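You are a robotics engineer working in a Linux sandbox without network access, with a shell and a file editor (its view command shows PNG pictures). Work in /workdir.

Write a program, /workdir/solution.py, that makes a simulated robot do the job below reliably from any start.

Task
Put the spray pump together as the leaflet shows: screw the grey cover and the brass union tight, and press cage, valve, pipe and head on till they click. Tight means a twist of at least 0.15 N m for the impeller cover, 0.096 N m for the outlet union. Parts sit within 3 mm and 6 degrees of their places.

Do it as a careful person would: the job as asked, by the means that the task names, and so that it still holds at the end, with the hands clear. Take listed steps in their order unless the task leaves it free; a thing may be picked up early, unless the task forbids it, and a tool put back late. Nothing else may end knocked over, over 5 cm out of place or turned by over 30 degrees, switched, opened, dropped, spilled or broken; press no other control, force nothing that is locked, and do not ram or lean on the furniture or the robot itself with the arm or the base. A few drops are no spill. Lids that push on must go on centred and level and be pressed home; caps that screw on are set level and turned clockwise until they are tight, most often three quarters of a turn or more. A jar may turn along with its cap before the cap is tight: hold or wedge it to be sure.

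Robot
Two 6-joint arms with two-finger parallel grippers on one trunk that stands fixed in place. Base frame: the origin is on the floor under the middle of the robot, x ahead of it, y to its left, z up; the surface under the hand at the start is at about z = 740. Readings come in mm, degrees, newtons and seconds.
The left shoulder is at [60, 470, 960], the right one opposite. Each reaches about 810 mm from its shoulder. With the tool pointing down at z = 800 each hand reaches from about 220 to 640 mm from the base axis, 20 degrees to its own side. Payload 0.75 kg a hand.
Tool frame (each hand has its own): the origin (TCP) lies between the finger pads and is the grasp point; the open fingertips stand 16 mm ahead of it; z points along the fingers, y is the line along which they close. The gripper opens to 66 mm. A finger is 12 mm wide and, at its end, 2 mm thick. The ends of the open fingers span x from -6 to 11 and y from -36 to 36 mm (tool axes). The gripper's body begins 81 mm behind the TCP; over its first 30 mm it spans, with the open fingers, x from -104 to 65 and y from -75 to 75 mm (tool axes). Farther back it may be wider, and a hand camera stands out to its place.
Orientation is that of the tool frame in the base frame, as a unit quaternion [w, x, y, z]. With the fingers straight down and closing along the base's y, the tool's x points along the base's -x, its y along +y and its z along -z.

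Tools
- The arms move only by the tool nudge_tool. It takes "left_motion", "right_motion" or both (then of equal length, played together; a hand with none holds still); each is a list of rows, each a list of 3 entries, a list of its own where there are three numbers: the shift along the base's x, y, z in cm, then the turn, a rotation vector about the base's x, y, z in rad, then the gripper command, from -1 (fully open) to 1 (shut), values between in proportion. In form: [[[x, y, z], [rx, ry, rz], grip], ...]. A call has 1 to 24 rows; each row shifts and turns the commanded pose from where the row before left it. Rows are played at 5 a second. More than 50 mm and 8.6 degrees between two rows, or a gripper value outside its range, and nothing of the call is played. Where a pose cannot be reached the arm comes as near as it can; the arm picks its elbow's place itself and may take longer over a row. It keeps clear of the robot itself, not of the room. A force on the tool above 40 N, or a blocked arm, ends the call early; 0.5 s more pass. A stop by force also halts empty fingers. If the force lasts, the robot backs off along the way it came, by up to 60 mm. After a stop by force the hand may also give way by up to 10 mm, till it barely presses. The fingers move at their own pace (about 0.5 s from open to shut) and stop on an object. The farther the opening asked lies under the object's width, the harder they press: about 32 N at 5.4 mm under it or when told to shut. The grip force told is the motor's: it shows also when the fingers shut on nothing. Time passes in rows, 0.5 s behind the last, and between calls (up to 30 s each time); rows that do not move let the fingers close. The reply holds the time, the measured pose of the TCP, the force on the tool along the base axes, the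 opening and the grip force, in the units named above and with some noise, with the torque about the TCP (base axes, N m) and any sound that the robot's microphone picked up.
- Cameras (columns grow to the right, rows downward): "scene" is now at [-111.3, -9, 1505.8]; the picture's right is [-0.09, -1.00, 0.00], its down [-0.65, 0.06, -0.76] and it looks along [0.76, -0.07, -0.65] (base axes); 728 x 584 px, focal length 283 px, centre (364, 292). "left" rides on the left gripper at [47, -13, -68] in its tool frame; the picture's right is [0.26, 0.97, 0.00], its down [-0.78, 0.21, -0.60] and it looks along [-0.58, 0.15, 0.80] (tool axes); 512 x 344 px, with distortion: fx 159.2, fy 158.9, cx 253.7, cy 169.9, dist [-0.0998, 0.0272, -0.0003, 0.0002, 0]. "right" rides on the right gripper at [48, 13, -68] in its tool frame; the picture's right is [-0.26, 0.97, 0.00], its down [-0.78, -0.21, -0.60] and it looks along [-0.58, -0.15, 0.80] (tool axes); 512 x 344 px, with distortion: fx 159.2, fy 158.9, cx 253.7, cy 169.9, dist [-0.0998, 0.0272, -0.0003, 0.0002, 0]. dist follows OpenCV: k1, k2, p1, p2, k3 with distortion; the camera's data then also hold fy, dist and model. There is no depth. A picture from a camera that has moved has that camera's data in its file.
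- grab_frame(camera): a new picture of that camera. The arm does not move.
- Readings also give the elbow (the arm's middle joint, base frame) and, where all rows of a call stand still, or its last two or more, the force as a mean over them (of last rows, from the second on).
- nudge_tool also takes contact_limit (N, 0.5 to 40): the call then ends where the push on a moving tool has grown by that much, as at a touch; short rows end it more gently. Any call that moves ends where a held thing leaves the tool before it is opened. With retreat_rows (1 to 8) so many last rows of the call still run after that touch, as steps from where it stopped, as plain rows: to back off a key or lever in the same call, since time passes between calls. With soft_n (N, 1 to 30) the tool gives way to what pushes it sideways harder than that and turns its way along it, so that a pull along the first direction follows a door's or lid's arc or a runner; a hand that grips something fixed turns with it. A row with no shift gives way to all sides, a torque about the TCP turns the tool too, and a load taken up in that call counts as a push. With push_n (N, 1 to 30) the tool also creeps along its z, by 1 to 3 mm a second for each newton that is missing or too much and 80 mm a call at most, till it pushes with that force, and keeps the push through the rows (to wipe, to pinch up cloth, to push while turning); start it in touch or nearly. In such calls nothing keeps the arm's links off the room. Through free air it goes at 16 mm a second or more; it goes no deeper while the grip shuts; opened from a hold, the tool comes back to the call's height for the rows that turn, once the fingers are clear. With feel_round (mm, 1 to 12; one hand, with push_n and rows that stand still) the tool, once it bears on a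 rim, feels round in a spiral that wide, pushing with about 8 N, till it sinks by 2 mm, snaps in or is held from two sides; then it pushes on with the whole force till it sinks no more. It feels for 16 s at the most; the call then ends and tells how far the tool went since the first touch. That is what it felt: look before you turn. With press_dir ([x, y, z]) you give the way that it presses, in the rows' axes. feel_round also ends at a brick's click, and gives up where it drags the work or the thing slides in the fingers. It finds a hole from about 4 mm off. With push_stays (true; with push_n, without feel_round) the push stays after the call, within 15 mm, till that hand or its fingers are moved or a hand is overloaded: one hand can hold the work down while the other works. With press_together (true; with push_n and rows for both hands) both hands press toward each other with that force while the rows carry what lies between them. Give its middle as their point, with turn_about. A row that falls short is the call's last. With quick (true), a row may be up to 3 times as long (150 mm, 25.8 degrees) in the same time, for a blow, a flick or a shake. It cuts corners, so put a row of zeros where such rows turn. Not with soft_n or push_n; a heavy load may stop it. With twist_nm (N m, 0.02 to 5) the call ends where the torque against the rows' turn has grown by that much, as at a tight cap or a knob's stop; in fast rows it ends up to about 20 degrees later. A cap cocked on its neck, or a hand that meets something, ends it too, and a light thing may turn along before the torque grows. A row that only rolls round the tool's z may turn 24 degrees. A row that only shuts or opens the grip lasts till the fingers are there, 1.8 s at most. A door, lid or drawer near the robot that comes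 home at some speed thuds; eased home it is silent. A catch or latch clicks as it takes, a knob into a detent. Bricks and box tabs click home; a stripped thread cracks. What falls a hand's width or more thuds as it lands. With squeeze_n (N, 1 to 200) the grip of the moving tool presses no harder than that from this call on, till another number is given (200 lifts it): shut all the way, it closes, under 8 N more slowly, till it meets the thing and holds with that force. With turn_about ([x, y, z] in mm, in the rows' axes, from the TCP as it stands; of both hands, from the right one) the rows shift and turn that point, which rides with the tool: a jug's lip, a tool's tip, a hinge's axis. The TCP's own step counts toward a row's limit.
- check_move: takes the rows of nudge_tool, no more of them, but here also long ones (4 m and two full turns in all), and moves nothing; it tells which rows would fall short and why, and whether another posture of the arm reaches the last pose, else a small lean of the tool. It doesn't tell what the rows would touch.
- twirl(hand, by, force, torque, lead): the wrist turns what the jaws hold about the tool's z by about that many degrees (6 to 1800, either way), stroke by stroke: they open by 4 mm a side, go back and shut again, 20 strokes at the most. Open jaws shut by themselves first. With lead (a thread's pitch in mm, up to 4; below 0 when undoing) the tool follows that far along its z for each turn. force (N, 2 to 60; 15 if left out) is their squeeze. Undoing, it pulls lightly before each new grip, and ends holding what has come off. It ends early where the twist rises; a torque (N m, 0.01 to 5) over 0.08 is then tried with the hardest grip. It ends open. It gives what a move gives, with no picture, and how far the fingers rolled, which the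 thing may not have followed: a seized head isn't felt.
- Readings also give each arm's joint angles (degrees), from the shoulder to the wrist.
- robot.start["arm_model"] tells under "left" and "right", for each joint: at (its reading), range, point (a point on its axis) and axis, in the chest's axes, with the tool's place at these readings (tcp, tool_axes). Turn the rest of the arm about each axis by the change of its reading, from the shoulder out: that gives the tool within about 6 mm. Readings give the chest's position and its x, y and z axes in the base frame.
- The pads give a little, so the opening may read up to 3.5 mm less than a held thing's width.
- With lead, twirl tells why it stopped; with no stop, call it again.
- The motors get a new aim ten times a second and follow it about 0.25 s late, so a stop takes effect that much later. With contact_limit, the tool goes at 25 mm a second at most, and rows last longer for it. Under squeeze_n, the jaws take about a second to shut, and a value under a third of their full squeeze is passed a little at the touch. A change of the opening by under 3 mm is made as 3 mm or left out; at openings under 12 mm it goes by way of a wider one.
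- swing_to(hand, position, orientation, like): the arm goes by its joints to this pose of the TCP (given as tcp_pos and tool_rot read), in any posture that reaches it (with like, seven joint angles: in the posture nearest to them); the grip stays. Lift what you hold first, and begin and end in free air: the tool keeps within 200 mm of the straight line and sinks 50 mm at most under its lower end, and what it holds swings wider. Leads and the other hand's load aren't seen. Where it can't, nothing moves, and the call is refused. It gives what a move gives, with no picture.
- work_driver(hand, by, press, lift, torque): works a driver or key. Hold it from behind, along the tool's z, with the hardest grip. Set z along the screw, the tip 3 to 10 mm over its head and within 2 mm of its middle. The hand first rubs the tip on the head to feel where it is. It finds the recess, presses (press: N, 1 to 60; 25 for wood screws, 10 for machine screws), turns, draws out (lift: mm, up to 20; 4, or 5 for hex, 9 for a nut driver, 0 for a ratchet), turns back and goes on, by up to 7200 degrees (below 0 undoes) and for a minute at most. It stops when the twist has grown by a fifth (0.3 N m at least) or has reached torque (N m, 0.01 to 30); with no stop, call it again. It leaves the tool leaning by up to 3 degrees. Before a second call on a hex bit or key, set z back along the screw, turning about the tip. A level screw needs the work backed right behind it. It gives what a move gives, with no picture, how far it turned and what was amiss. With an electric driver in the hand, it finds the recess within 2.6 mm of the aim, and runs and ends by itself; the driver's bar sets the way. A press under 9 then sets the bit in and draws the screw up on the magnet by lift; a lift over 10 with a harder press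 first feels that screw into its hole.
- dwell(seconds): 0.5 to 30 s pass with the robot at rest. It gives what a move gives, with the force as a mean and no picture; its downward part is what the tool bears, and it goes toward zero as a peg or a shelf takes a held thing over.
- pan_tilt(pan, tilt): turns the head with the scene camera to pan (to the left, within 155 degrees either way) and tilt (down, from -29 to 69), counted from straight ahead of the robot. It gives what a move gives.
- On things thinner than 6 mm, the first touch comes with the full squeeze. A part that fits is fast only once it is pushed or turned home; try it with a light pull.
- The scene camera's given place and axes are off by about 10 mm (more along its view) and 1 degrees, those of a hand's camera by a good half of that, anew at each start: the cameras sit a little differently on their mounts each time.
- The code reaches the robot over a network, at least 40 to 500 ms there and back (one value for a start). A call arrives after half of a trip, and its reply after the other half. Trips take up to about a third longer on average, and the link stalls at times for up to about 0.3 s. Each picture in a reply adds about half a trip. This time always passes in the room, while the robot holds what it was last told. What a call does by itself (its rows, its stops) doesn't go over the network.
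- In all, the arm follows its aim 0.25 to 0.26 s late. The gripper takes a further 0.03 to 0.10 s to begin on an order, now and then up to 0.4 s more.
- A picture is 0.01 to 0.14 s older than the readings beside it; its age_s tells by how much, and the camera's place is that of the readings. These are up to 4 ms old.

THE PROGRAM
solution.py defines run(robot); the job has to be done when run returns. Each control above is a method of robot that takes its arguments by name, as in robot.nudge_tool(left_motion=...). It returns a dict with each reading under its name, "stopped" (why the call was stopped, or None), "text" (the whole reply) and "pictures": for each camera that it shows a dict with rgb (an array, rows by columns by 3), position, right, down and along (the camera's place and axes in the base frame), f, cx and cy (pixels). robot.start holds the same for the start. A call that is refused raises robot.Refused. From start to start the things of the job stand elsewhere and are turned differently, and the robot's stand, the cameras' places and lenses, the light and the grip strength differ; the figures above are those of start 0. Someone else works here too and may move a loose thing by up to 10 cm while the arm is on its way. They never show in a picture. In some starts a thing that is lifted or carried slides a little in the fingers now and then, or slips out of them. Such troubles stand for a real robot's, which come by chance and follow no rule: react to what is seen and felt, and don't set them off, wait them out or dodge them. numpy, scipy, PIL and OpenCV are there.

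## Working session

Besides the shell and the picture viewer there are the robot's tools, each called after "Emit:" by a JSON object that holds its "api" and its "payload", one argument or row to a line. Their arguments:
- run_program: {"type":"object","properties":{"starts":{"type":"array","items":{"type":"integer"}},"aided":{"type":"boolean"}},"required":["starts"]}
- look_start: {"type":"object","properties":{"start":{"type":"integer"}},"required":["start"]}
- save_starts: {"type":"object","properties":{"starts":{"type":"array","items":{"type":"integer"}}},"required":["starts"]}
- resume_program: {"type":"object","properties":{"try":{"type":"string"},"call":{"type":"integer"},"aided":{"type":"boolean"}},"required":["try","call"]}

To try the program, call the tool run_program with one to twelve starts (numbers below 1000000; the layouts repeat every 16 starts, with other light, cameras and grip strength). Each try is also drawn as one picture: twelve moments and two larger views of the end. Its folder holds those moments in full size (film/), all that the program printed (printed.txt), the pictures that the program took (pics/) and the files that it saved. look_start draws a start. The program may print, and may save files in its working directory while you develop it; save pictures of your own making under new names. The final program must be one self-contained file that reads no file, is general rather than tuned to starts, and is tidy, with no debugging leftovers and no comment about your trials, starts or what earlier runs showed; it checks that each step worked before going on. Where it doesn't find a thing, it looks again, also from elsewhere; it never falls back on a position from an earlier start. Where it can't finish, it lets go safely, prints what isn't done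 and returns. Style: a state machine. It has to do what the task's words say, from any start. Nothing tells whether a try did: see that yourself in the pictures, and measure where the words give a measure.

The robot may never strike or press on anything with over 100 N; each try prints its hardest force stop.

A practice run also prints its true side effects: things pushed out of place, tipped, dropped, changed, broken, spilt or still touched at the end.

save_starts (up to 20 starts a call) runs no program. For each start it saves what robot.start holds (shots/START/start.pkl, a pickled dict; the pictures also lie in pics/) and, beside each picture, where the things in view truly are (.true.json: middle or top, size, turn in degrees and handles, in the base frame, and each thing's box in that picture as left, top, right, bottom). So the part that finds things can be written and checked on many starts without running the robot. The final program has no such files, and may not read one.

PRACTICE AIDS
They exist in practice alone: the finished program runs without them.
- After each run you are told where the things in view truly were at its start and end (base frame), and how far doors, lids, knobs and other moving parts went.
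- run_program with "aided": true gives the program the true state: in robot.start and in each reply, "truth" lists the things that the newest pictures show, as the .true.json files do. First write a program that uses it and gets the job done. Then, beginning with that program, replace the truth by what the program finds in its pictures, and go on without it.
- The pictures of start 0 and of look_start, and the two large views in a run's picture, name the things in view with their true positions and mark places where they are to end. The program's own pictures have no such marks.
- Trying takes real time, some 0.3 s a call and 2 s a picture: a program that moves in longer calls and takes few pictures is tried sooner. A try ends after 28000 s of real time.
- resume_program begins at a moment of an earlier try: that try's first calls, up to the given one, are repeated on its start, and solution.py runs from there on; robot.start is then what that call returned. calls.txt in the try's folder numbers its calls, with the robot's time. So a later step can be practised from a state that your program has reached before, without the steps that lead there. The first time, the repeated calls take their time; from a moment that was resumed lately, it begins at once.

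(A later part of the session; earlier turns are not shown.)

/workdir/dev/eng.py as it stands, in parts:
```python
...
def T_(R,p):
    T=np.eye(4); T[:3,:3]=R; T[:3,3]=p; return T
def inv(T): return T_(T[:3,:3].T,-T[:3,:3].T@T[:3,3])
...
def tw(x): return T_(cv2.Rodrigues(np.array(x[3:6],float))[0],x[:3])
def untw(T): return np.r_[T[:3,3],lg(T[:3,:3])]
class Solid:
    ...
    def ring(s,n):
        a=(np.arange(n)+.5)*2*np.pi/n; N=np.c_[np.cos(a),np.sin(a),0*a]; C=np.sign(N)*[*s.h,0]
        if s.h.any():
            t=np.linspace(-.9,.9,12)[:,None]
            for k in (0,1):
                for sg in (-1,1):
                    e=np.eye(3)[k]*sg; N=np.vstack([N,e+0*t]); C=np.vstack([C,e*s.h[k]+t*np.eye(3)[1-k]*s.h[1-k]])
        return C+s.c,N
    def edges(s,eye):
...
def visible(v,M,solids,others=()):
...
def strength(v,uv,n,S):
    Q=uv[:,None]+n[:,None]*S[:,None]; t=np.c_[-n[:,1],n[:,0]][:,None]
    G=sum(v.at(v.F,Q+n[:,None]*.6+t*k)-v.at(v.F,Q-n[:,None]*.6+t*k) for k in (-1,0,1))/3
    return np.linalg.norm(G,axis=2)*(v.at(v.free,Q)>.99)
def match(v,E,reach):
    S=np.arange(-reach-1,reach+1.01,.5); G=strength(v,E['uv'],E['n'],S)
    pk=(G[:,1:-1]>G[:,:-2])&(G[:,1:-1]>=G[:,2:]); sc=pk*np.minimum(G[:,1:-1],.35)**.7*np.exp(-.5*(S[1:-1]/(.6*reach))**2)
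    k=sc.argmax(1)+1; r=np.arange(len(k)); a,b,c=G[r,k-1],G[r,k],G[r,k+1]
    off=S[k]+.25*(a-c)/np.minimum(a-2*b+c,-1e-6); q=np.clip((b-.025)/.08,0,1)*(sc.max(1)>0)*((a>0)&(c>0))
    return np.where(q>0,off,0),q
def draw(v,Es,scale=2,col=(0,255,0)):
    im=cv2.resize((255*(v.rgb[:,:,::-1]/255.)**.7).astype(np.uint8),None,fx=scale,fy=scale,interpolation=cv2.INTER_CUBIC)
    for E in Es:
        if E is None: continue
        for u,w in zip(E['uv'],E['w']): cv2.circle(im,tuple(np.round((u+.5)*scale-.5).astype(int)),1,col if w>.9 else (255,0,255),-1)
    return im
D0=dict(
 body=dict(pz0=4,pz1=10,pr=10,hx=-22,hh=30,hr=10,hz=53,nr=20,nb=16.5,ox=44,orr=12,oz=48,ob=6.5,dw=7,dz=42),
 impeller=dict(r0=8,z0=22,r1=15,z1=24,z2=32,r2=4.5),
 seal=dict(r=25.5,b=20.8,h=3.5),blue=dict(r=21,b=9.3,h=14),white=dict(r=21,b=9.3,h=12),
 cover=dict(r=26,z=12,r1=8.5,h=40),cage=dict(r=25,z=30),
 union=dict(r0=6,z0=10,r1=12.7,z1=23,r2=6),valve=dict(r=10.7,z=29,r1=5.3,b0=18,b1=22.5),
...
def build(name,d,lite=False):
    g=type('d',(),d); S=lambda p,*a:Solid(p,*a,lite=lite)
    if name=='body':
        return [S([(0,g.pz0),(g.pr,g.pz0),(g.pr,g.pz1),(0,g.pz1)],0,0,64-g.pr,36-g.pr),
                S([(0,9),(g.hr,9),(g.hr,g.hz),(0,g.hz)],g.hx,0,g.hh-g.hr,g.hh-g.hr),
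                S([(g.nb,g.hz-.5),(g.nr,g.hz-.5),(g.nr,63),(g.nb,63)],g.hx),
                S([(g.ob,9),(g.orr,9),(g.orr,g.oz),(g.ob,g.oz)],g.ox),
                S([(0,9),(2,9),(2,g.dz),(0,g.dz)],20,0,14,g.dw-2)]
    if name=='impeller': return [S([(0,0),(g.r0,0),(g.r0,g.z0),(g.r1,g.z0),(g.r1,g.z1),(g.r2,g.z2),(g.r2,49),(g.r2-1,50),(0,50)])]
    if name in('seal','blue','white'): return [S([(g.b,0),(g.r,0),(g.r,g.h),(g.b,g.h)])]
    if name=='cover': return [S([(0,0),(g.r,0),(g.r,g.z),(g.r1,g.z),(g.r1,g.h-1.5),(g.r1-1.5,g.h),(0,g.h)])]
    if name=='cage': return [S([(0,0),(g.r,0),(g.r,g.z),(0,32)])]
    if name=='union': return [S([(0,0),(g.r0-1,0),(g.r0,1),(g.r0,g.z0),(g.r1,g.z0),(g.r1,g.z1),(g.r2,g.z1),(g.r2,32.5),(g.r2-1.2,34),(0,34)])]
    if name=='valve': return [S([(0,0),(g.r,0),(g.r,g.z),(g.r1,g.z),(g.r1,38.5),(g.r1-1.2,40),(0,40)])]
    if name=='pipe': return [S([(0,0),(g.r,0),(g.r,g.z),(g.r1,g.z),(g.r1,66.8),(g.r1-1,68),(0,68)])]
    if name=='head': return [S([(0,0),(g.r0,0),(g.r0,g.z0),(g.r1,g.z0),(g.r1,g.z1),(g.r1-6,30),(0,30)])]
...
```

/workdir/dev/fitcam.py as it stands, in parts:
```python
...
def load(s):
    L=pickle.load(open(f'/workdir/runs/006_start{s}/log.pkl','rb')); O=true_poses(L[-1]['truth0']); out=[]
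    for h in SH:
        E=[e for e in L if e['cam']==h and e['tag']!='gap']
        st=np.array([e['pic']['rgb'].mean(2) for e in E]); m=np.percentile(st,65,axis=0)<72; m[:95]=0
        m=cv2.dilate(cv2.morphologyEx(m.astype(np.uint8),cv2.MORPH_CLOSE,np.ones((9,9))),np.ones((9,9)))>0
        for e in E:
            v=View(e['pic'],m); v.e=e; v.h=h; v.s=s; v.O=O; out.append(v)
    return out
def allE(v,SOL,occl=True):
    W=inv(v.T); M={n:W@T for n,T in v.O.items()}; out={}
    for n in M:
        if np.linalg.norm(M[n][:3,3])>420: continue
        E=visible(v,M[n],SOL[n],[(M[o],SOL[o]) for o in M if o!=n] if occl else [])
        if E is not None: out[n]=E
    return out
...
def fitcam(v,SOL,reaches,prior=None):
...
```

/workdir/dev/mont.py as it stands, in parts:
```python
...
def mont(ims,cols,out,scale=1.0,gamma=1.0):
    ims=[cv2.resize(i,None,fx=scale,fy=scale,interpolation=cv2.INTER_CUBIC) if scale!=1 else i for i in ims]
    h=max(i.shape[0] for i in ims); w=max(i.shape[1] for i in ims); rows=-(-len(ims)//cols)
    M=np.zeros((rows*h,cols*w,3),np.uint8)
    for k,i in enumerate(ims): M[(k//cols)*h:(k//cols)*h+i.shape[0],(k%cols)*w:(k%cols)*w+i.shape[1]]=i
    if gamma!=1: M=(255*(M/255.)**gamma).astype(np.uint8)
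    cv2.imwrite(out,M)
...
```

View /workdir/pics/m.png

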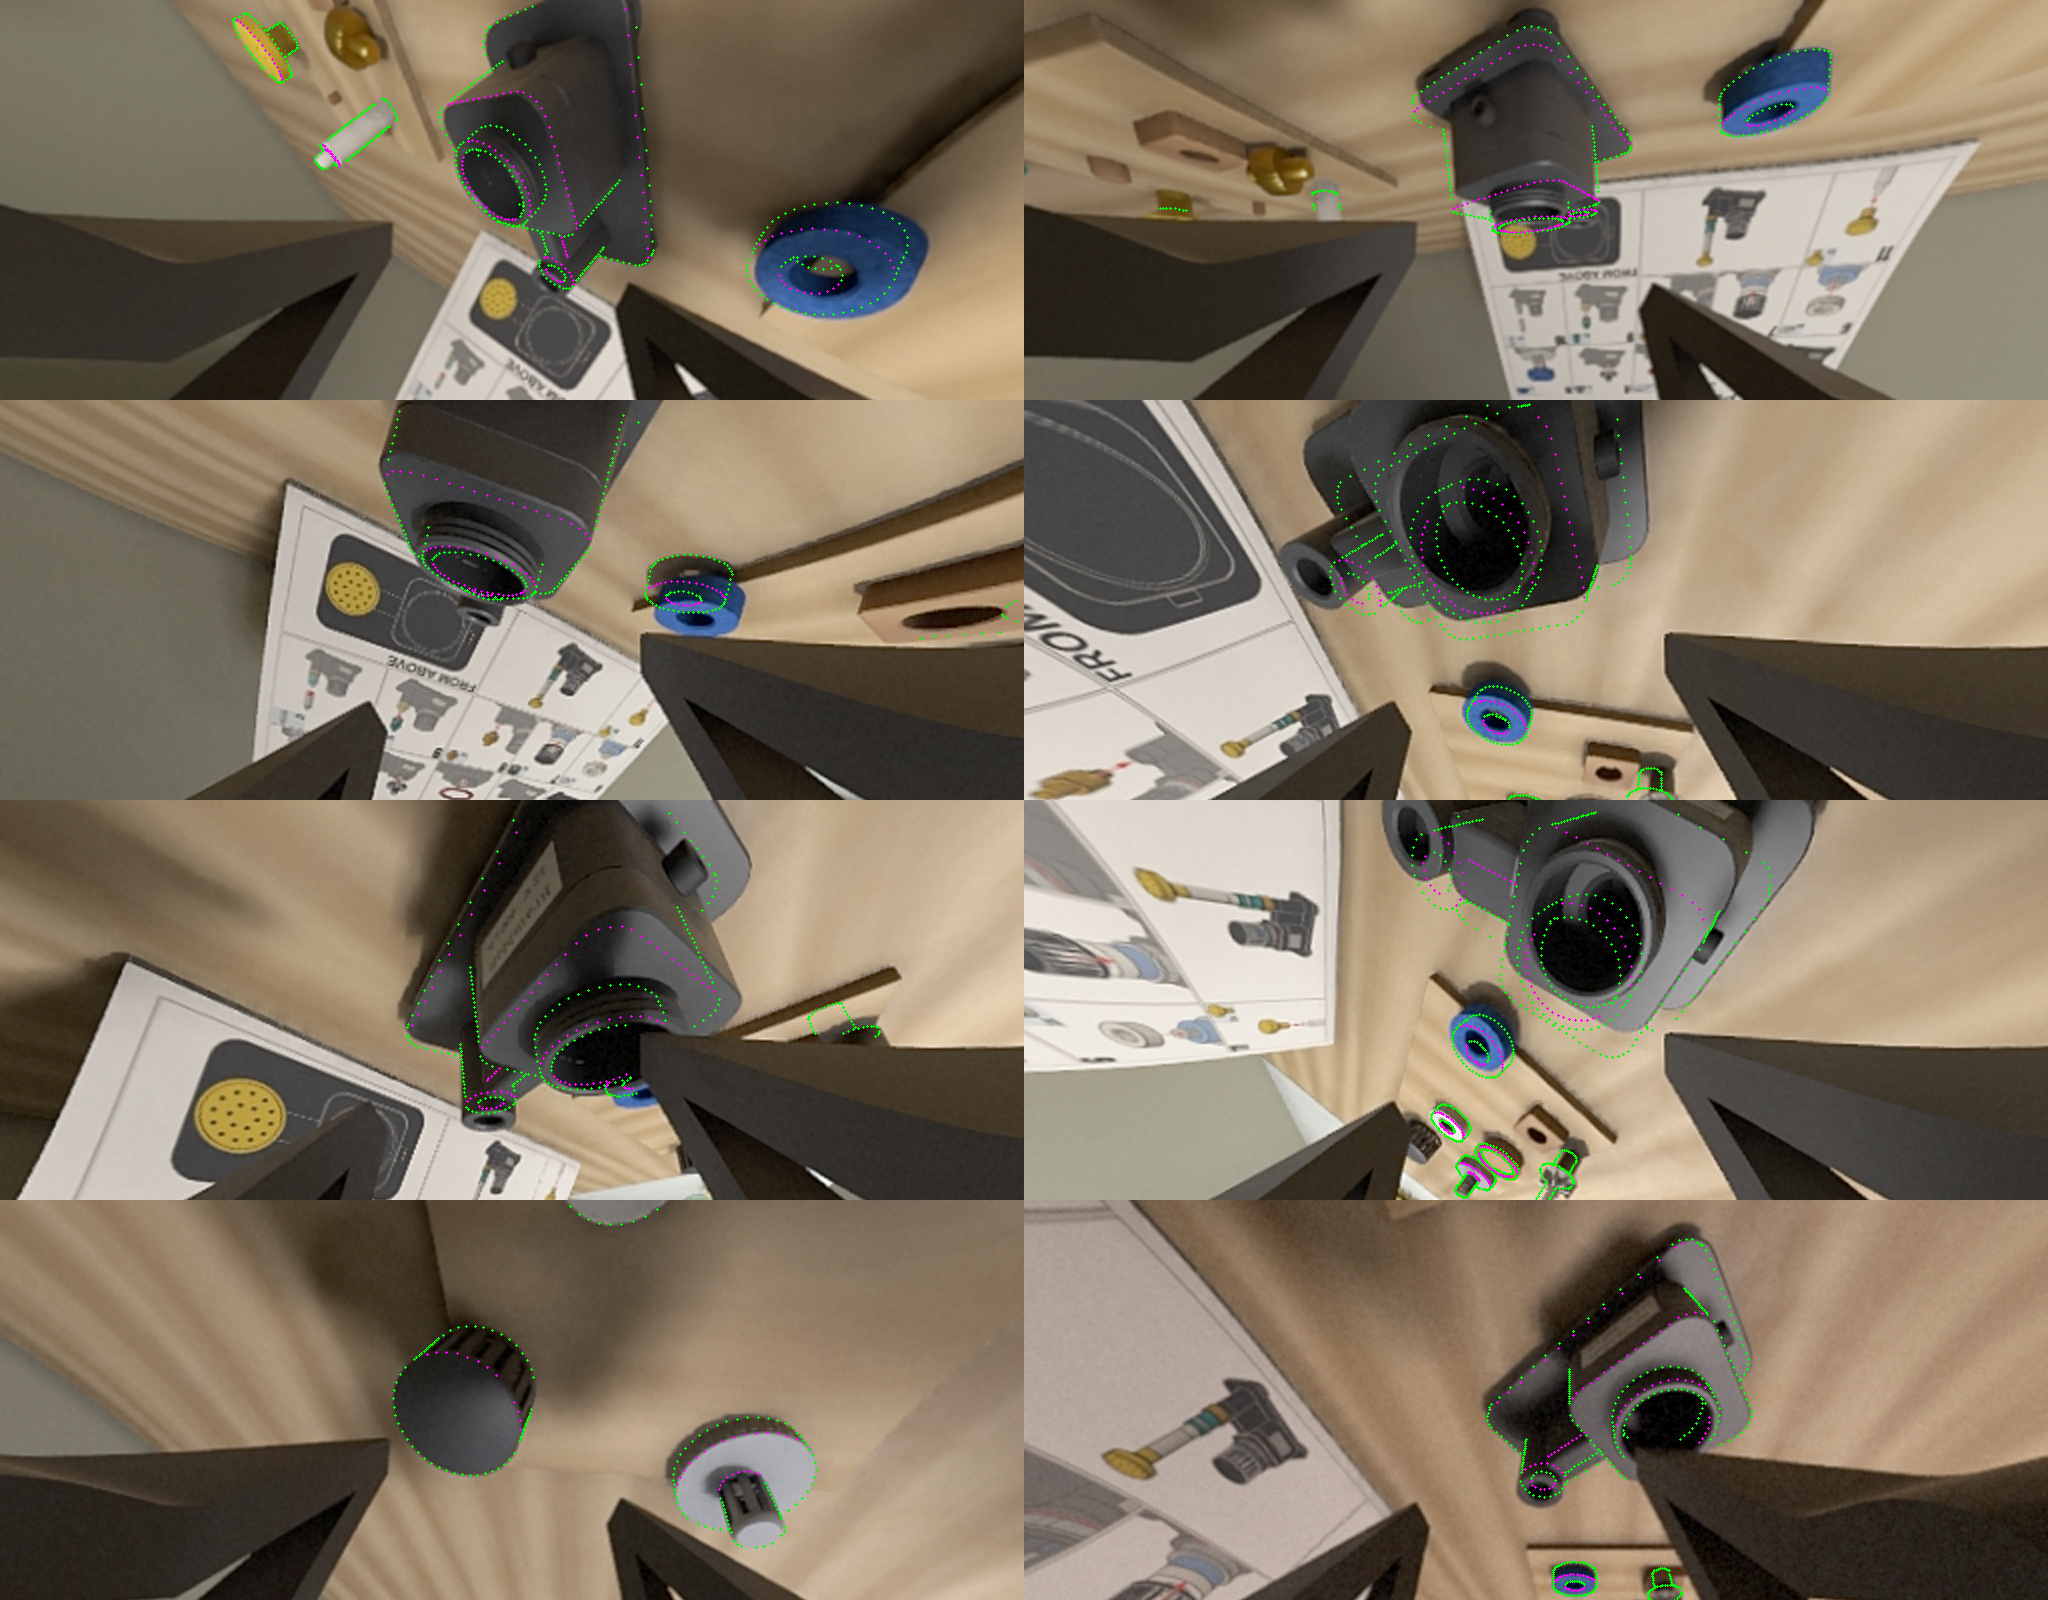

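```bash
cd /workdir; cat > dev/kin.py <<'E'
import sys; sys.path.insert(0,'/workdir/dev')
from fitcam import *
from scipy.optimize import least_squares
np.set_printoptions(precision=2,suppress=True,linewidth=200)
def chain(h,q):
    s=SG[h]; A=Rz(s*q[0]); e=SH[h]+A@Ry(q[1]+OFF)@[0,0,L1]; B=A@Ry(q[1]+q[3]); w=e+B@[0,0,L2]
    C=B@Rz(s*q[4]); R=C@Ry(q[5])@Rz(s*q[6])
    ax=np.array([[0,0,s],A[:,1],A[:,1],s*B[:,2],C[:,1],s*R[:,2]]); pt=np.array([SH[h],SH[h],e,w,w,w])
    return ax,pt,e,w,R
def torques(h,q):
    ax,pt,e,w,R=chain(h,q); tcp=w+R[:,2]*L3
    masses=[(2,SH[h]+.7*(e-SH[h]),.79),(3,e+.35*(w-e),.32),(4,e+.85*(w-e),.41),(5,w+R[:,2]*45,.115),(6,tcp+R@[-15,0,-85],.6)]
    return np.array([sum(np.cross(c-pt[j],[0,0,-9.81*m])@ax[j] for k,c,m in masses if k>j)/1000 for j in range(6)])
J6=[0,1,3,4,5,6]
def prep(V):
    for h in SH:
        W=[v for v in V if v.h==h]; Ms=[inv(T_(q2R(v.e['read'][h+'_tool_rot']),v.e['read'][h+'_tcp_pos']))@v.T0 for v in W]
        M=T_(Rot.from_matrix([m[:3,:3] for m in Ms]).mean().as_matrix(),np.mean([m[:3,3] for m in Ms],0))
        for v in W:
            v.M=M; Tt=v.T0@inv(M); v.qr=ik(h,Tt[:3,3],Tt[:3,:3]); v.tau=torques(h,v.qr)
        yield h,M,np.std([untw(inv(M)@m) for m in Ms],0)
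def predict(v,x):
    q=v.qr.copy(); q[J6]+=x[:6]+x[12:18]*v.tau+x[18:24]*np.tanh(v.tau/.05)
    p,R=fk(v.h,q); return T_(R,p)@v.M@tw(x[6:12]*[1,1,1,.01745,.01745,.01745])
SIG=np.r_[[3]*6,[5]*3,[1]*3,[.3,.3,.3,3,3,3],[1]*6]
def wh(v,fl=(1.,.006)):
    C=np.linalg.inv(v.H/6+1e-9*np.eye(6))+np.diag([fl[0]**2]*3+[fl[1]**2]*3); return np.linalg.cholesky(np.linalg.inv(C)).T
def fitkin(W,x=None,qmin=.6):
    G=[v for v in W if v.q>qmin and v.n>40]; Ls=[wh(v) for v in G]
    def f(x,c):
        r=np.array([L@untw(inv(v.T)@predict(v,x)) for v,L in zip(G,Ls)]); n=np.linalg.norm(r,axis=1,keepdims=True)
        return np.r_[(r*c*np.sqrt(np.log1p((n/c)**2))/(n+1e-9)).ravel(),x/SIG]
    x=np.zeros(len(SIG)) if x is None else x
    for c in (8,3): x=least_squares(f,x,args=(c,)).x
    return x,np.median(np.linalg.norm(f(x,1e3)[:-len(SIG)].reshape(-1,6),axis=1)),len(G)
if __name__=='__main__':
    SOL={n:build(n,d) for n,d in D0.items()}; V=[v for s in (3,4,8) for v in load(s)]
    for v,c in zip(V,pickle.load(open('/workdir/dev/cams.pkl','rb'))): v.T,v.H,v.q,v.n=c
    for a in prep(V): print(a[0],a[1][:3].round(4).tolist(),a[2])
    for s in (3,4,8):
        for h in SH:
            W=[v for v in V if v.s==s and v.h==h]; x=None
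            for it in range(3):
                x,m,n=fitkin(W,x)
                for v in W:
                    old=(v.T,v.H,v.q,v.n); v.T=predict(v,x); fitcam(v,SOL,(5,4,3,2,2),v.T.copy())
                    if old[2]>v.q+.1: v.T,v.H,v.q,v.n=old
            print(s,h,n,'chi %.2f'%m,'q %.2f'%np.mean([v.q for v in W]),'off',x[:6],'mount',x[6:12],'\n      flex',x[12:18],'play',x[18:])
    pickle.dump([(v.T,v.H,v.q,v.n) for v in V],open('/workdir/dev/cams2.pkl','wb'))
E
time python3 dev/kin.py
```

```text
left [[0.2567, -0.7752, -0.5772, 47.4781], [0.9665, 0.2057, 0.1536, -12.5435], [-0.0004, -0.5973, 0.802, -67.9312]] [0.36 0.27 0.28 0.   0.   0.  ]
right [[-0.255, -0.7756, -0.5774, 47.5401], [0.9669, -0.2046, -0.1522, 12.6855], [-0.0001, -0.5971, 0.8021, -67.4523]] [0.36 0.28 0.38 0.   0.   0.  ]
3 left 27 chi 1.58 q 0.65 off [ 0.49 -1.3   1.2  -0.57 -2.03 -0.07] mount [ 0.02  5.02  7.94 -0.12 -0.19 -0.13] 
      flex [ 0.    0.04  0.07  0.97 -0.78 -0.05] play [ 0.   -0.14  0.13  0.04  0.07 -0.13]Traceback (most recent call last):
  File "/workdir/dev/kin.py", line 44, in <module>
    x,m,n=fitkin(W,x)
          ~~~~~~^^^^^
  File "/workdir/dev/kin.py", line 29, in fitkin
    G=[v for v in W if v.q>qmin and v.n>40]; Ls=[wh(v) for v in G]
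                                                 ~~^^^
  File "/workdir/dev/kin.py", line 27, in wh
    C=np.linalg.inv(v.H/6+1e-9*np.eye(6))+np.diag([fl[0]**2]*3+[fl[1]**2]*3); return np.linalg.cholesky(np.linalg.inv(C)).T
                                                                                     ~~~~~~~~~~~~~~~~~~^^^^^^^^^^^^^^^^^^
    r = gufunc(a, signature=signature)
    raise LinAlgError("Matrix is not positive definite")
numpy.linalg.LinAlgError: Matrix is not positive definite

real	0m18.532s
user	0m17.629s
sys	0m1.067s
```

```bash
cd /workdir; sed -i 's|C=np.linalg.inv(v.H/6+1e-9\*np.eye(6))+|C=np.linalg.inv(v.H/6+np.diag([1e-4]*3+[1.]*3))+|; s|return np.linalg.cholesky(np.linalg.inv(C)).T|return np.linalg.inv(np.linalg.cholesky((C+C.T)/2))|' dev/kin.py; time OMP_NUM_THREADS=1 python3 dev/kin.py
```

```text
left [[0.2567, -0.7752, -0.5772, 47.4781], [0.9665, 0.2057, 0.1536, -12.5435], [-0.0004, -0.5973, 0.802, -67.9312]] [0.36 0.27 0.28 0.   0.   0.  ]
right [[-0.255, -0.7756, -0.5774, 47.5401], [0.9669, -0.2046, -0.1522, 12.6855], [-0.0001, -0.5971, 0.8021, -67.4523]] [0.36 0.28 0.38 0.   0.   0.  ]
3 left 27 chi 1.57 q 0.66 off [ 0.49 -1.3   1.2  -0.56 -2.03 -0.07] mount [ 0.02  5.04  7.92 -0.12 -0.18 -0.13] 
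      flex [-0.    0.04  0.07  0.96 -0.79 -0.05] play [ 0.   -0.14  0.13  0.04  0.07 -0.13]
3 right 34 chi 1.65 q 0.69 off [ 0.44 -0.24  0.39 -1.35 -0.74 -2.19] mount [ 1.06 -0.54 18.17 -0.5   0.25 -0.17] 
      flex [ 0.   -0.03  0.08  0.    0.19  0.37] play [-0.   -0.03  0.04  0.15 -0.01  0.31]
4 left 32 chi 1.49 q 0.68 off [ 0.3  -0.49  0.88 -0.52 -1.28 -2.49] mount [ 1.67  1.45  5.98 -0.29 -0.25  0.09] 
      flex [-0.   -0.03  0.04  0.49  0.1  -0.14] play [-0.   -0.05  0.1   0.08  0.11 -0.07]
4 right 20 chi 1.76 q 0.61 off [ 0.42 -0.42  0.39 -0.97 -0.38  4.92] mount [ 2.81  1.76  0.02  0.26 -0.35  0.3 ] 
      flex [-0.    0.03 -0.1   0.39  0.21  0.07] play [-0.   -0.05  0.04 -0.06 -0.09  0.01]
8 left 20 chi 1.65 q 0.60 off [-0.61  0.98 -0.34  1.19  1.6  -1.27] mount [-6.56 -0.65  6.8   0.22  0.11  0.54] 
      flex [-0.   -0.04 -0.18 -0.9  -0.18 -0.03] play [ 0.    0.11 -0.04 -0.07  0.01 -0.03]
8 right 28 chi 1.94 q 0.65 off [-0.37  0.71 -0.43  1.23 -0.51 -0.62] mount [ -2.23  -5.08 -12.11  -0.86  -0.03  -0.01] 
      flex [-0.   -0.17  0.32  1.04  0.02  0.02] play [ 0.    0.08 -0.05 -0.02  0.09  0.01]
real	1m7.225s
user	1m6.202s
sys	0m1.012s
```

```bash
cd /workdir; cat > dev/dims.py <<'E'
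import sys; sys.path.insert(0,'/workdir/dev')
from kin import *
import copy, os
def mk(n,d,lite=False):
    S=build(n,d,lite)
    for s in S: s.fix=1; s.ring=(lambda s,nn: (lambda n: Solid.ring(s,nn)))(s,36)
    return S
def lying(V,SOL):
    "pose of the union and the valve where they lie"
    for s in (3,4,8):
        W=[v for v in V if v.s==s and v.q>.55]; L=pickle.load(open(f'/workdir/runs/006_start{s}/log.pkl','rb'))
        for t in L[-1]['truth0']:
            n=NAMES.get(t['name'])
            if n and t['tilt']>0:
                U=[v for v in W if v.e['tag']==t['name']]; best=(-1,)
                for a in range(0,360,6):
                    R=Rz(a)@Ry(t['tilt']); T=T_(R,t['centre']-R[:,2]*t['size'][2]/2); sc=0
                    for v in U:
                        E=visible(v,inv(v.T)@T,SOL[n])
                        if E: o,q=match(v,E,2); sc+=(q*E['w']).sum()/E['w'].sum()
                    if sc>best[0]: best=(sc,T,a)
                print(s,n,best[2],t['yaw'],best[0]/len(U)); W[0].O[n]=best[1]
if __name__=='__main__':
    D=copy.deepcopy(D0); V=[v for s in (3,4,8) for v in load(s)]
    for v,c in zip(V,pickle.load(open('/workdir/dev/cams2.pkl','rb'))): v.T,v.H,v.q,v.n=c
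    list(prep(V)); SOL={n:build(n,d) for n,d in D.items()}; lying(V,SOL)
    keys=[(n,k) for n in D for k in D[n] if k not in('b0','b1')]; X={}
    OB=[(s,n) for s in (3,4,8) for n in D]; OO={s:[v for v in V if v.s==s][0].O for s in (3,4,8)}; O0=copy.deepcopy(OO)
    for rnd,reach in enumerate((4,4,3,3,2.5,2,2,2)):
        SOL={n:mk(n,d) for n,d in D.items()}; DS={(n,k):mk(n,{**D[n],k:D[n][k]+.02},True) for n,k in keys}
        for s in (3,4,8):
            for h in SH:
                W=[v for v in V if v.s==s and v.h==h]; X[s,h],m,n=fitkin(W,X.get((s,h)),.55)
                for v in W:
                    v.Tp=predict(v,X[s,h])
                    if v.q<.6: v.T=v.Tp.copy()
                if rnd==7: x=X[s,h]; print(s,h,n,'chi %.2f'%m,'q %.2f'%np.mean([v.q for v in W]),'off',x[:6],'mount',x[6:12],'\n      flex',x[12:18],'play',x[18:])
        ng=len(keys)+6*len(OB); Hg=np.zeros((ng,ng)); bg=np.zeros(ng); st=[]
        for v in V:
            Es=allE(v,SOL); Hc=np.zeros((6,6)); bc=np.zeros(6); Hx=np.zeros((6,ng)); qq=ww=1e-9; nn=0
            for n,E in Es.items():
                M=inv(v.T)@v.O[n]; eye=inv(M)[:3,3]; off,q=match(v,E,reach); w=q*E['w']/(1+(off/(.35*reach))**2)**2/.5
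                Jc=np.c_[E['g'],np.cross(E['Y'],E['g'])]; go=E['g']@M[:3,:3]; Jg=np.zeros((len(w),ng))
                j=len(keys)+6*OB.index((v.s,n)); Jg[:,j:j+6]=np.c_[go,np.cross(E['P'],go)]
                if np.linalg.norm(eye)<260:
                  for j,(m,k) in enumerate(keys):
                    if m==n:
                        P=np.concatenate([s.edges(eye)[0] for s in DS[m,k]])
                        if len(P)>E['i'].max(): Jg[:,j]=np.clip(((P[E['i']]-E['P'])/.02*go).sum(1),-9,9)
                Hc+=Jc.T@(Jc*w[:,None]); bc+=Jc.T@(w*off); Hx+=Jc.T@(Jg*w[:,None]); Hg+=Jg.T@(Jg*w[:,None]); bg+=Jg.T@(w*off)
                qq+=(q*E['w']*(abs(off)<.8)).sum(); ww+=E['w'].sum(); nn+=len(w)
            v.H=Hc.copy(); v.q=qq/ww; v.n=nn; Pi=np.diag(1/np.array([1,1,1,.005,.005,.005])**2)
            Hc+=Pi; bc+=Pi@untw(inv(v.Tp)@v.T); Hi=np.linalg.inv(Hc); Hg-=Hx.T@Hi@Hx; bg-=Hx.T@Hi@bc; st.append((Hi,Hx,bc))
        pr=np.ones(ng); x0=np.zeros(ng)
        for k,(s,n) in enumerate(OB):
            j=len(keys)+6*k; ly=abs(OO[s][n][2,2])<.9
            pr[j:j+6]=1/np.array([.15,.15,.15,.03,.03,.001] if ly else [.12,.12,.05,1e-4,1e-4,.003])**2; x0[j:j+6]=untw(inv(OO[s][n])@O0[s][n])
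        xg=np.linalg.solve(Hg+np.diag(pr),bg+pr*x0)
        for v,(Hi,Hx,bc) in zip(V,st): v.T=v.T@inv(tw(Hi@(bc-Hx@xg)))
        for j,(n,k) in enumerate(keys): D[n][k]=round(float(D[n][k]+np.clip(xg[j],-1.5,1.5)),2)
        for k,(s,n) in enumerate(OB): j=len(keys)+6*k; OO[s][n]=OO[s][n]@tw(xg[j:j+6])
        print(rnd,np.mean([v.q for v in V]),flush=True)
    for n in D: print(n,D[n])
    pickle.dump(([(v.T,v.H,v.q,v.n) for v in V],D,OO,X),open('/workdir/dev/cams3.pkl','wb'))
    for s in (3,4,8):
        for h in SH:
            R=np.array([untw(inv(v.Tp)@v.T)*[1,1,1,57.3,57.3,57.3] for v in V if v.s==s and v.h==h and v.q>.6]); print(s,h,len(R),R.std(0))
    SOL={n:build(n,d) for n,d in D.items()}
    mont([draw(V[i],allE(V[i],SOL).values())[:400] for i in (0,7,42,48,49,54,50,93)],2,'/workdir/pics/m.png')
E
time OMP_NUM_THREADS=1 python3 dev/dims.py
```

```text
3 union 72 162.0 0.8460180565993844
3 valve 66 158.0 0.9491231305520831
4 union 0 88.0 0.9509087244274603
4 valve 264 -8.0 0.7117923910929653
8 union 6 96.0 0.9590173174363285
8 valve 348 -105.0 0.9618964959588231
0 0.5359709237253607
1 0.5452522133946578
2 0.5692886745763918
3 0.5794704129494492
4 0.5917382984821369
5 0.5974485636228832
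6 0.6018673006152163
3 left 27 chi 0.84 q 0.61 off [ 0.51 -1.15  1.   -0.62 -1.77 -0.06] mount [ 0.01  5.5   7.3  -0.14 -0.16 -0.11] 
      flex [-0.    0.07  0.02  0.65 -0.61 -0.04] play [ 0.   -0.13  0.11  0.09  0.03 -0.12]
3 right 37 chi 0.48 q 0.71 off [ 0.56 -0.07  0.51 -1.54 -0.51 -2.19] mount [ 0.21 -0.28 17.03 -0.55  0.26 -0.12] 
      flex [-0.    0.01 -0.11 -0.29 -0.34  0.14] play [ 0.   -0.01  0.06 -0.05  0.07  0.14]
4 left 31 chi 0.59 q 0.67 off [ 0.32 -0.44  0.72 -0.58 -1.07 -2.45] mount [ 1.48  2.33  4.87 -0.25 -0.16  0.16] 
      flex [-0.    0.02 -0.03  0.13  0.38 -0.06] play [-0.   -0.05  0.08  0.09 -0.01 -0.11]
4 right 12 chi 0.45 q 0.46 off [ 0.6  -0.23  0.17 -1.06 -0.4   5.01] mount [ 2.61  2.19 -0.56  0.19 -0.55  0.17] 
      flex [-0.    0.04 -0.07  0.15  0.    0.02] play [-0.   -0.03  0.02 -0.31  0.06  0.08]
8 left 19 chi 0.74 q 0.56 off [-0.69  1.22 -0.65  1.2   1.67 -1.35] mount [-6.22 -1.52  6.5   0.02  0.08  0.52] 
      flex [-0.   -0.06 -0.13 -1.01 -0.36 -0.01] play [-0.    0.14 -0.07  0.07 -0.06  0.  ]
8 right 27 chi 0.50 q 0.61 off [-0.31 -0.36  0.3   1.1  -0.37 -0.61] mount [ -2.92  -4.98 -12.06  -0.77   0.02   0.06] 
      flex [ 0.   -0.01  0.04  1.32 -0.05 -0.06] play [-0.   -0.04  0.03 -0.18  0.11 -0.1 ]
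7 0.6036037476852332
body {'pz0': 4.93, 'pz1': 8.78, 'pr': 12.51, 'hx': -22.02, 'hh': 28.82, 'hr': 10.92, 'hz': 51.68, 'nr': 19.24, 'nb': 16.45, 'ox': 42.71, 'orr': 11.81, 'oz': 47.76, 'ob': 6.57, 'dw': 7.31, 'dz': 40.78}
impeller {'r0': 7.53, 'z0': 24.24, 'r1': 15.08, 'z1': 24.69, 'z2': 32.16, 'r2': 4.27}
seal {'r': 25.65, 'b': 20.01, 'h': 1.63}
blue {'r': 20.48, 'b': 9.26, 'h': 12.28}
white {'r': 21.09, 'b': 9.6, 'h': 10.73}
cover {'r': 26.11, 'z': 11.61, 'r1': 8.7, 'h': 39.19}
cage {'r': 24.86, 'z': 29.52}
union {'r0': 5.24, 'z0': 9.29, 'r1': 12.19, 'z1': 21.81, 'r2': 5.68}
valve {'r': 9.97, 'z': 28.31, 'r1': 4.83, 'b0': 18, 'b1': 22.5}
pipe {'r': 8.5, 'z': 56.04, 'r1': 4.35}
head {'r0': 7.38, 'z0': 21.13, 'r1': 18.89, 'z1': 28.76}
3 left 25 [0.64 0.61 0.51 0.18 0.14 0.12]
3 right 35 [0.28 0.3  0.33 0.11 0.11 0.1 ]
4 left 29 [0.36 0.45 0.45 0.12 0.1  0.07]
4 right 10 [0.33 0.34 0.42 0.07 0.09 0.08]
8 left 17 [0.52 0.54 0.37 0.11 0.09 0.09]
8 right 24 [0.49 0.51 0.49 0.12 0.09 0.08]
real	1m47.658s
user	1m46.591s
sys	0m1.040s
```

View /workdir/pics/m.png

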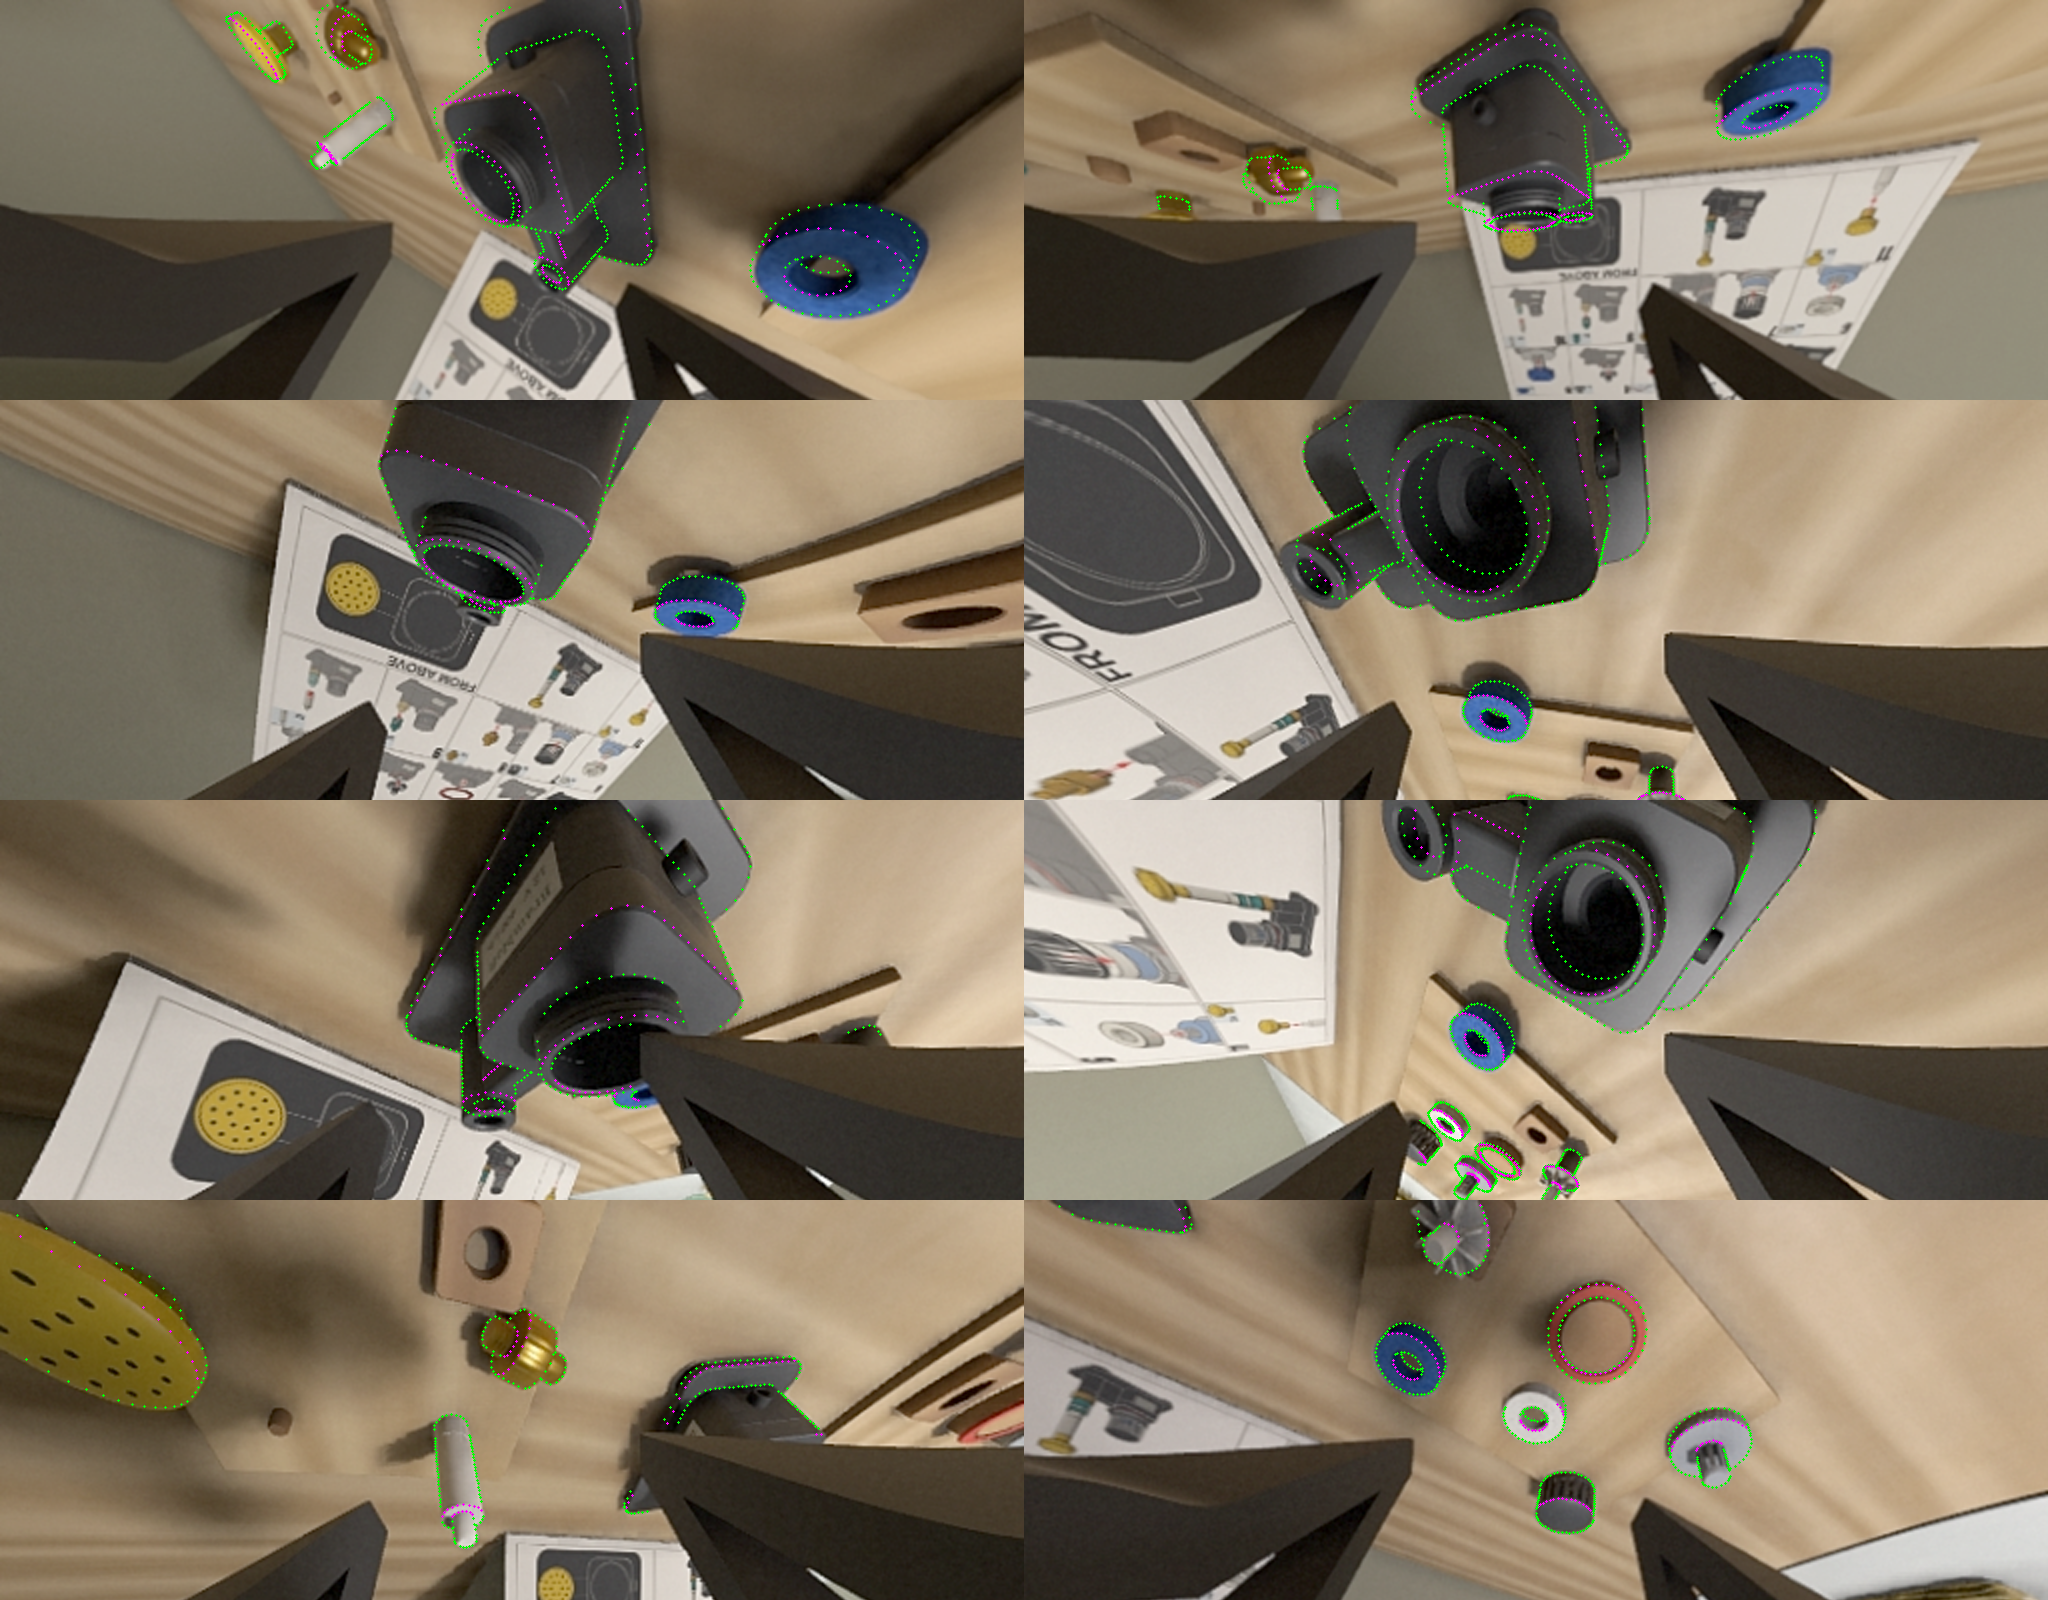

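```bash
cd /workdir; python3 - <<'E'
import re
s=open('dev/eng.py').read()
s=s.replace("S([(0,9),(g.hr,9),(g.hr,g.hz),(0,g.hz)]","S([(0,6.5),(g.hr,6.5),(g.hr,g.hz),(0,g.hz)]").replace("(g.nb,g.hz-.5),(g.nr,g.hz-.5),(g.nr,63),(g.nb,63)","(g.nb,g.hz-3),(g.nr,g.hz-3),(g.nr,g.nz),(g.nb,g.nz)").replace("(g.ob,9),(g.orr,9)","(g.ob,6.5),(g.orr,6.5)").replace("(0,9),(2,9),(2,g.dz)","(0,6.5),(2,6.5),(2,g.dz)").replace("dw=7,dz=42","dw=7,dz=42,nz=63")
open('dev/eng.py','w').write(s)
E
cat > dev/t.py <<'E'
import sys; sys.path.insert(0,'/workdir/dev')
from kin import *
from crops import crop
V=[v for s in (3,4,8) for v in load(s)]; C,D,OO,X=pickle.load(open('dev/cams3.pkl','rb'))
for v,c in zip(V,C): v.T,v.H,v.q,v.n=c; v.O=OO[v.s]
print(np.round([v.q for v in V],1).reshape(6,-1))
W=[v for v in V if v.e['tag']=='pump body' and v.q>.55]; print(len(W))
D['body']['nz']=63; B=build('body',D['body']); res=[]
for ox in np.arange(38,47,1.):
    row=[]
    for oz in np.arange(46,57,1.):
        so=Solid([(6.5,6.5),(11.5,6.5),(11.5,oz),(6.5,oz)],ox); sc=0
        for v in W:
            M=inv(v.T)@v.O['body']; E=visible(v,M,[so],[(M,B[:3])])
            if E: k=E['P'][:,2]>40; sc+=np.minimum(strength(v,E['uv'][k],E['n'][k],np.array([0.])),.2).sum() if k.any() else 0
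        row.append(sc)
    print(ox,np.round(row))
E
OMP_NUM_THREADS=1 python3 dev/t.py
```

```text
[[0.1 0.3 0.7 0.6 0.8 0.8 0.9 0.1 0.8 0.8 0.5 0.8 0.8 0.8 0.2 0.3 0.8 0.5 0.8 0.8 0.8 0.2 0.7 0.9 0.3 0.9 0.8 0.9 0.1 0.6 0.2 0.3 0.8 0.7 0.8 0.2 0.3 0.4 0.8 0.9 0.7 0.8]
 [0.7 0.7 0.8 0.8 0.5 0.7 0.7 0.7 0.8 0.8 0.8 0.8 0.7 0.6 0.7 0.8 0.9 0.5 0.5 0.5 0.7 0.8 0.8 0.7 0.6 0.6 0.7 0.7 0.7 0.9 0.5 0.7 0.7 0.7 0.7 0.8 0.6 0.7 0.8 0.8 0.8 0.7]
 [0.3 0.8 0.7 0.6 0.8 0.7 0.8 0.3 0.7 0.9 0.6 0.8 0.8 0.8 0.3 0.8 0.7 0.8 0.8 0.7 0.3 0.5 0.4 0.9 0.4 0.8 0.8 0.8 0.3 0.7 0.6 0.8 0.4 0.9 1.  0.3 0.8 0.8 0.5 0.8 0.8 0.7]
 [0.3 0.3 0.5 0.6 0.8 0.4 0.4 0.4 0.6 0.5 0.3 0.3 0.4 0.5 0.4 0.5 0.2 0.7 0.2 0.5 0.4 0.5 0.6 0.5 0.4 0.4 0.8 0.4 0.3 0.3 0.5 0.3 0.4 0.3 0.8 0.7 0.2 0.3 0.8 0.2 0.8 0.8]
 [0.4 0.4 0.8 0.8 0.6 0.8 0.8 0.4 0.4 0.3 0.4 0.3 0.7 0.8 0.3 0.7 0.6 0.6 0.7 0.8 0.8 0.4 0.4 0.4 0.4 0.8 0.4 0.8 0.4 0.5 0.3 0.3 0.8 0.8 0.8 0.4 0.5 0.4 0.4 0.4 0.5 0.7]
 [0.7 0.8 0.7 0.8 0.5 0.7 0.7 0.6 0.8 0.4 0.7 0.8 0.4 0.4 0.8 0.5 0.8 0.7 0.7 0.4 0.9 0.2 0.8 0.4 0.5 0.6 0.7 0.5 0.7 0.7 0.6 0.4 0.8 0.5 0.6 0.5 0.4 0.7 0.6 0.3 0.8 0.8]]
19
38.0 [ 56.  61.  64.  71.  73.  69.  74.  83.  96. 100. 100.]
39.0 [ 57.  64.  69.  72.  70.  70.  80.  93.  98. 102. 105.]
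40.0 [ 60.  68.  72.  71.  72.  77.  92.  98. 100. 104. 122.]
41.0 [ 64.  72.  74.  72.  80.  90. 102.  99. 104. 120. 144.]
42.0 [ 67.  74.  74.  76.  89.  98. 102.  99. 114. 146. 157.]
43.0 [ 68.  75.  76.  84.  95.  97.  98. 105. 136. 158. 149.]
44.0 [ 70.  78.  81.  88.  95.  94. 101. 119. 148. 154. 132.]
45.0 [ 72.  80.  84.  86.  94.  94. 112. 129. 147. 139. 122.]
46.0 [ 73.  78.  82.  84.  93.  98. 118. 129. 134. 123. 110.]
```

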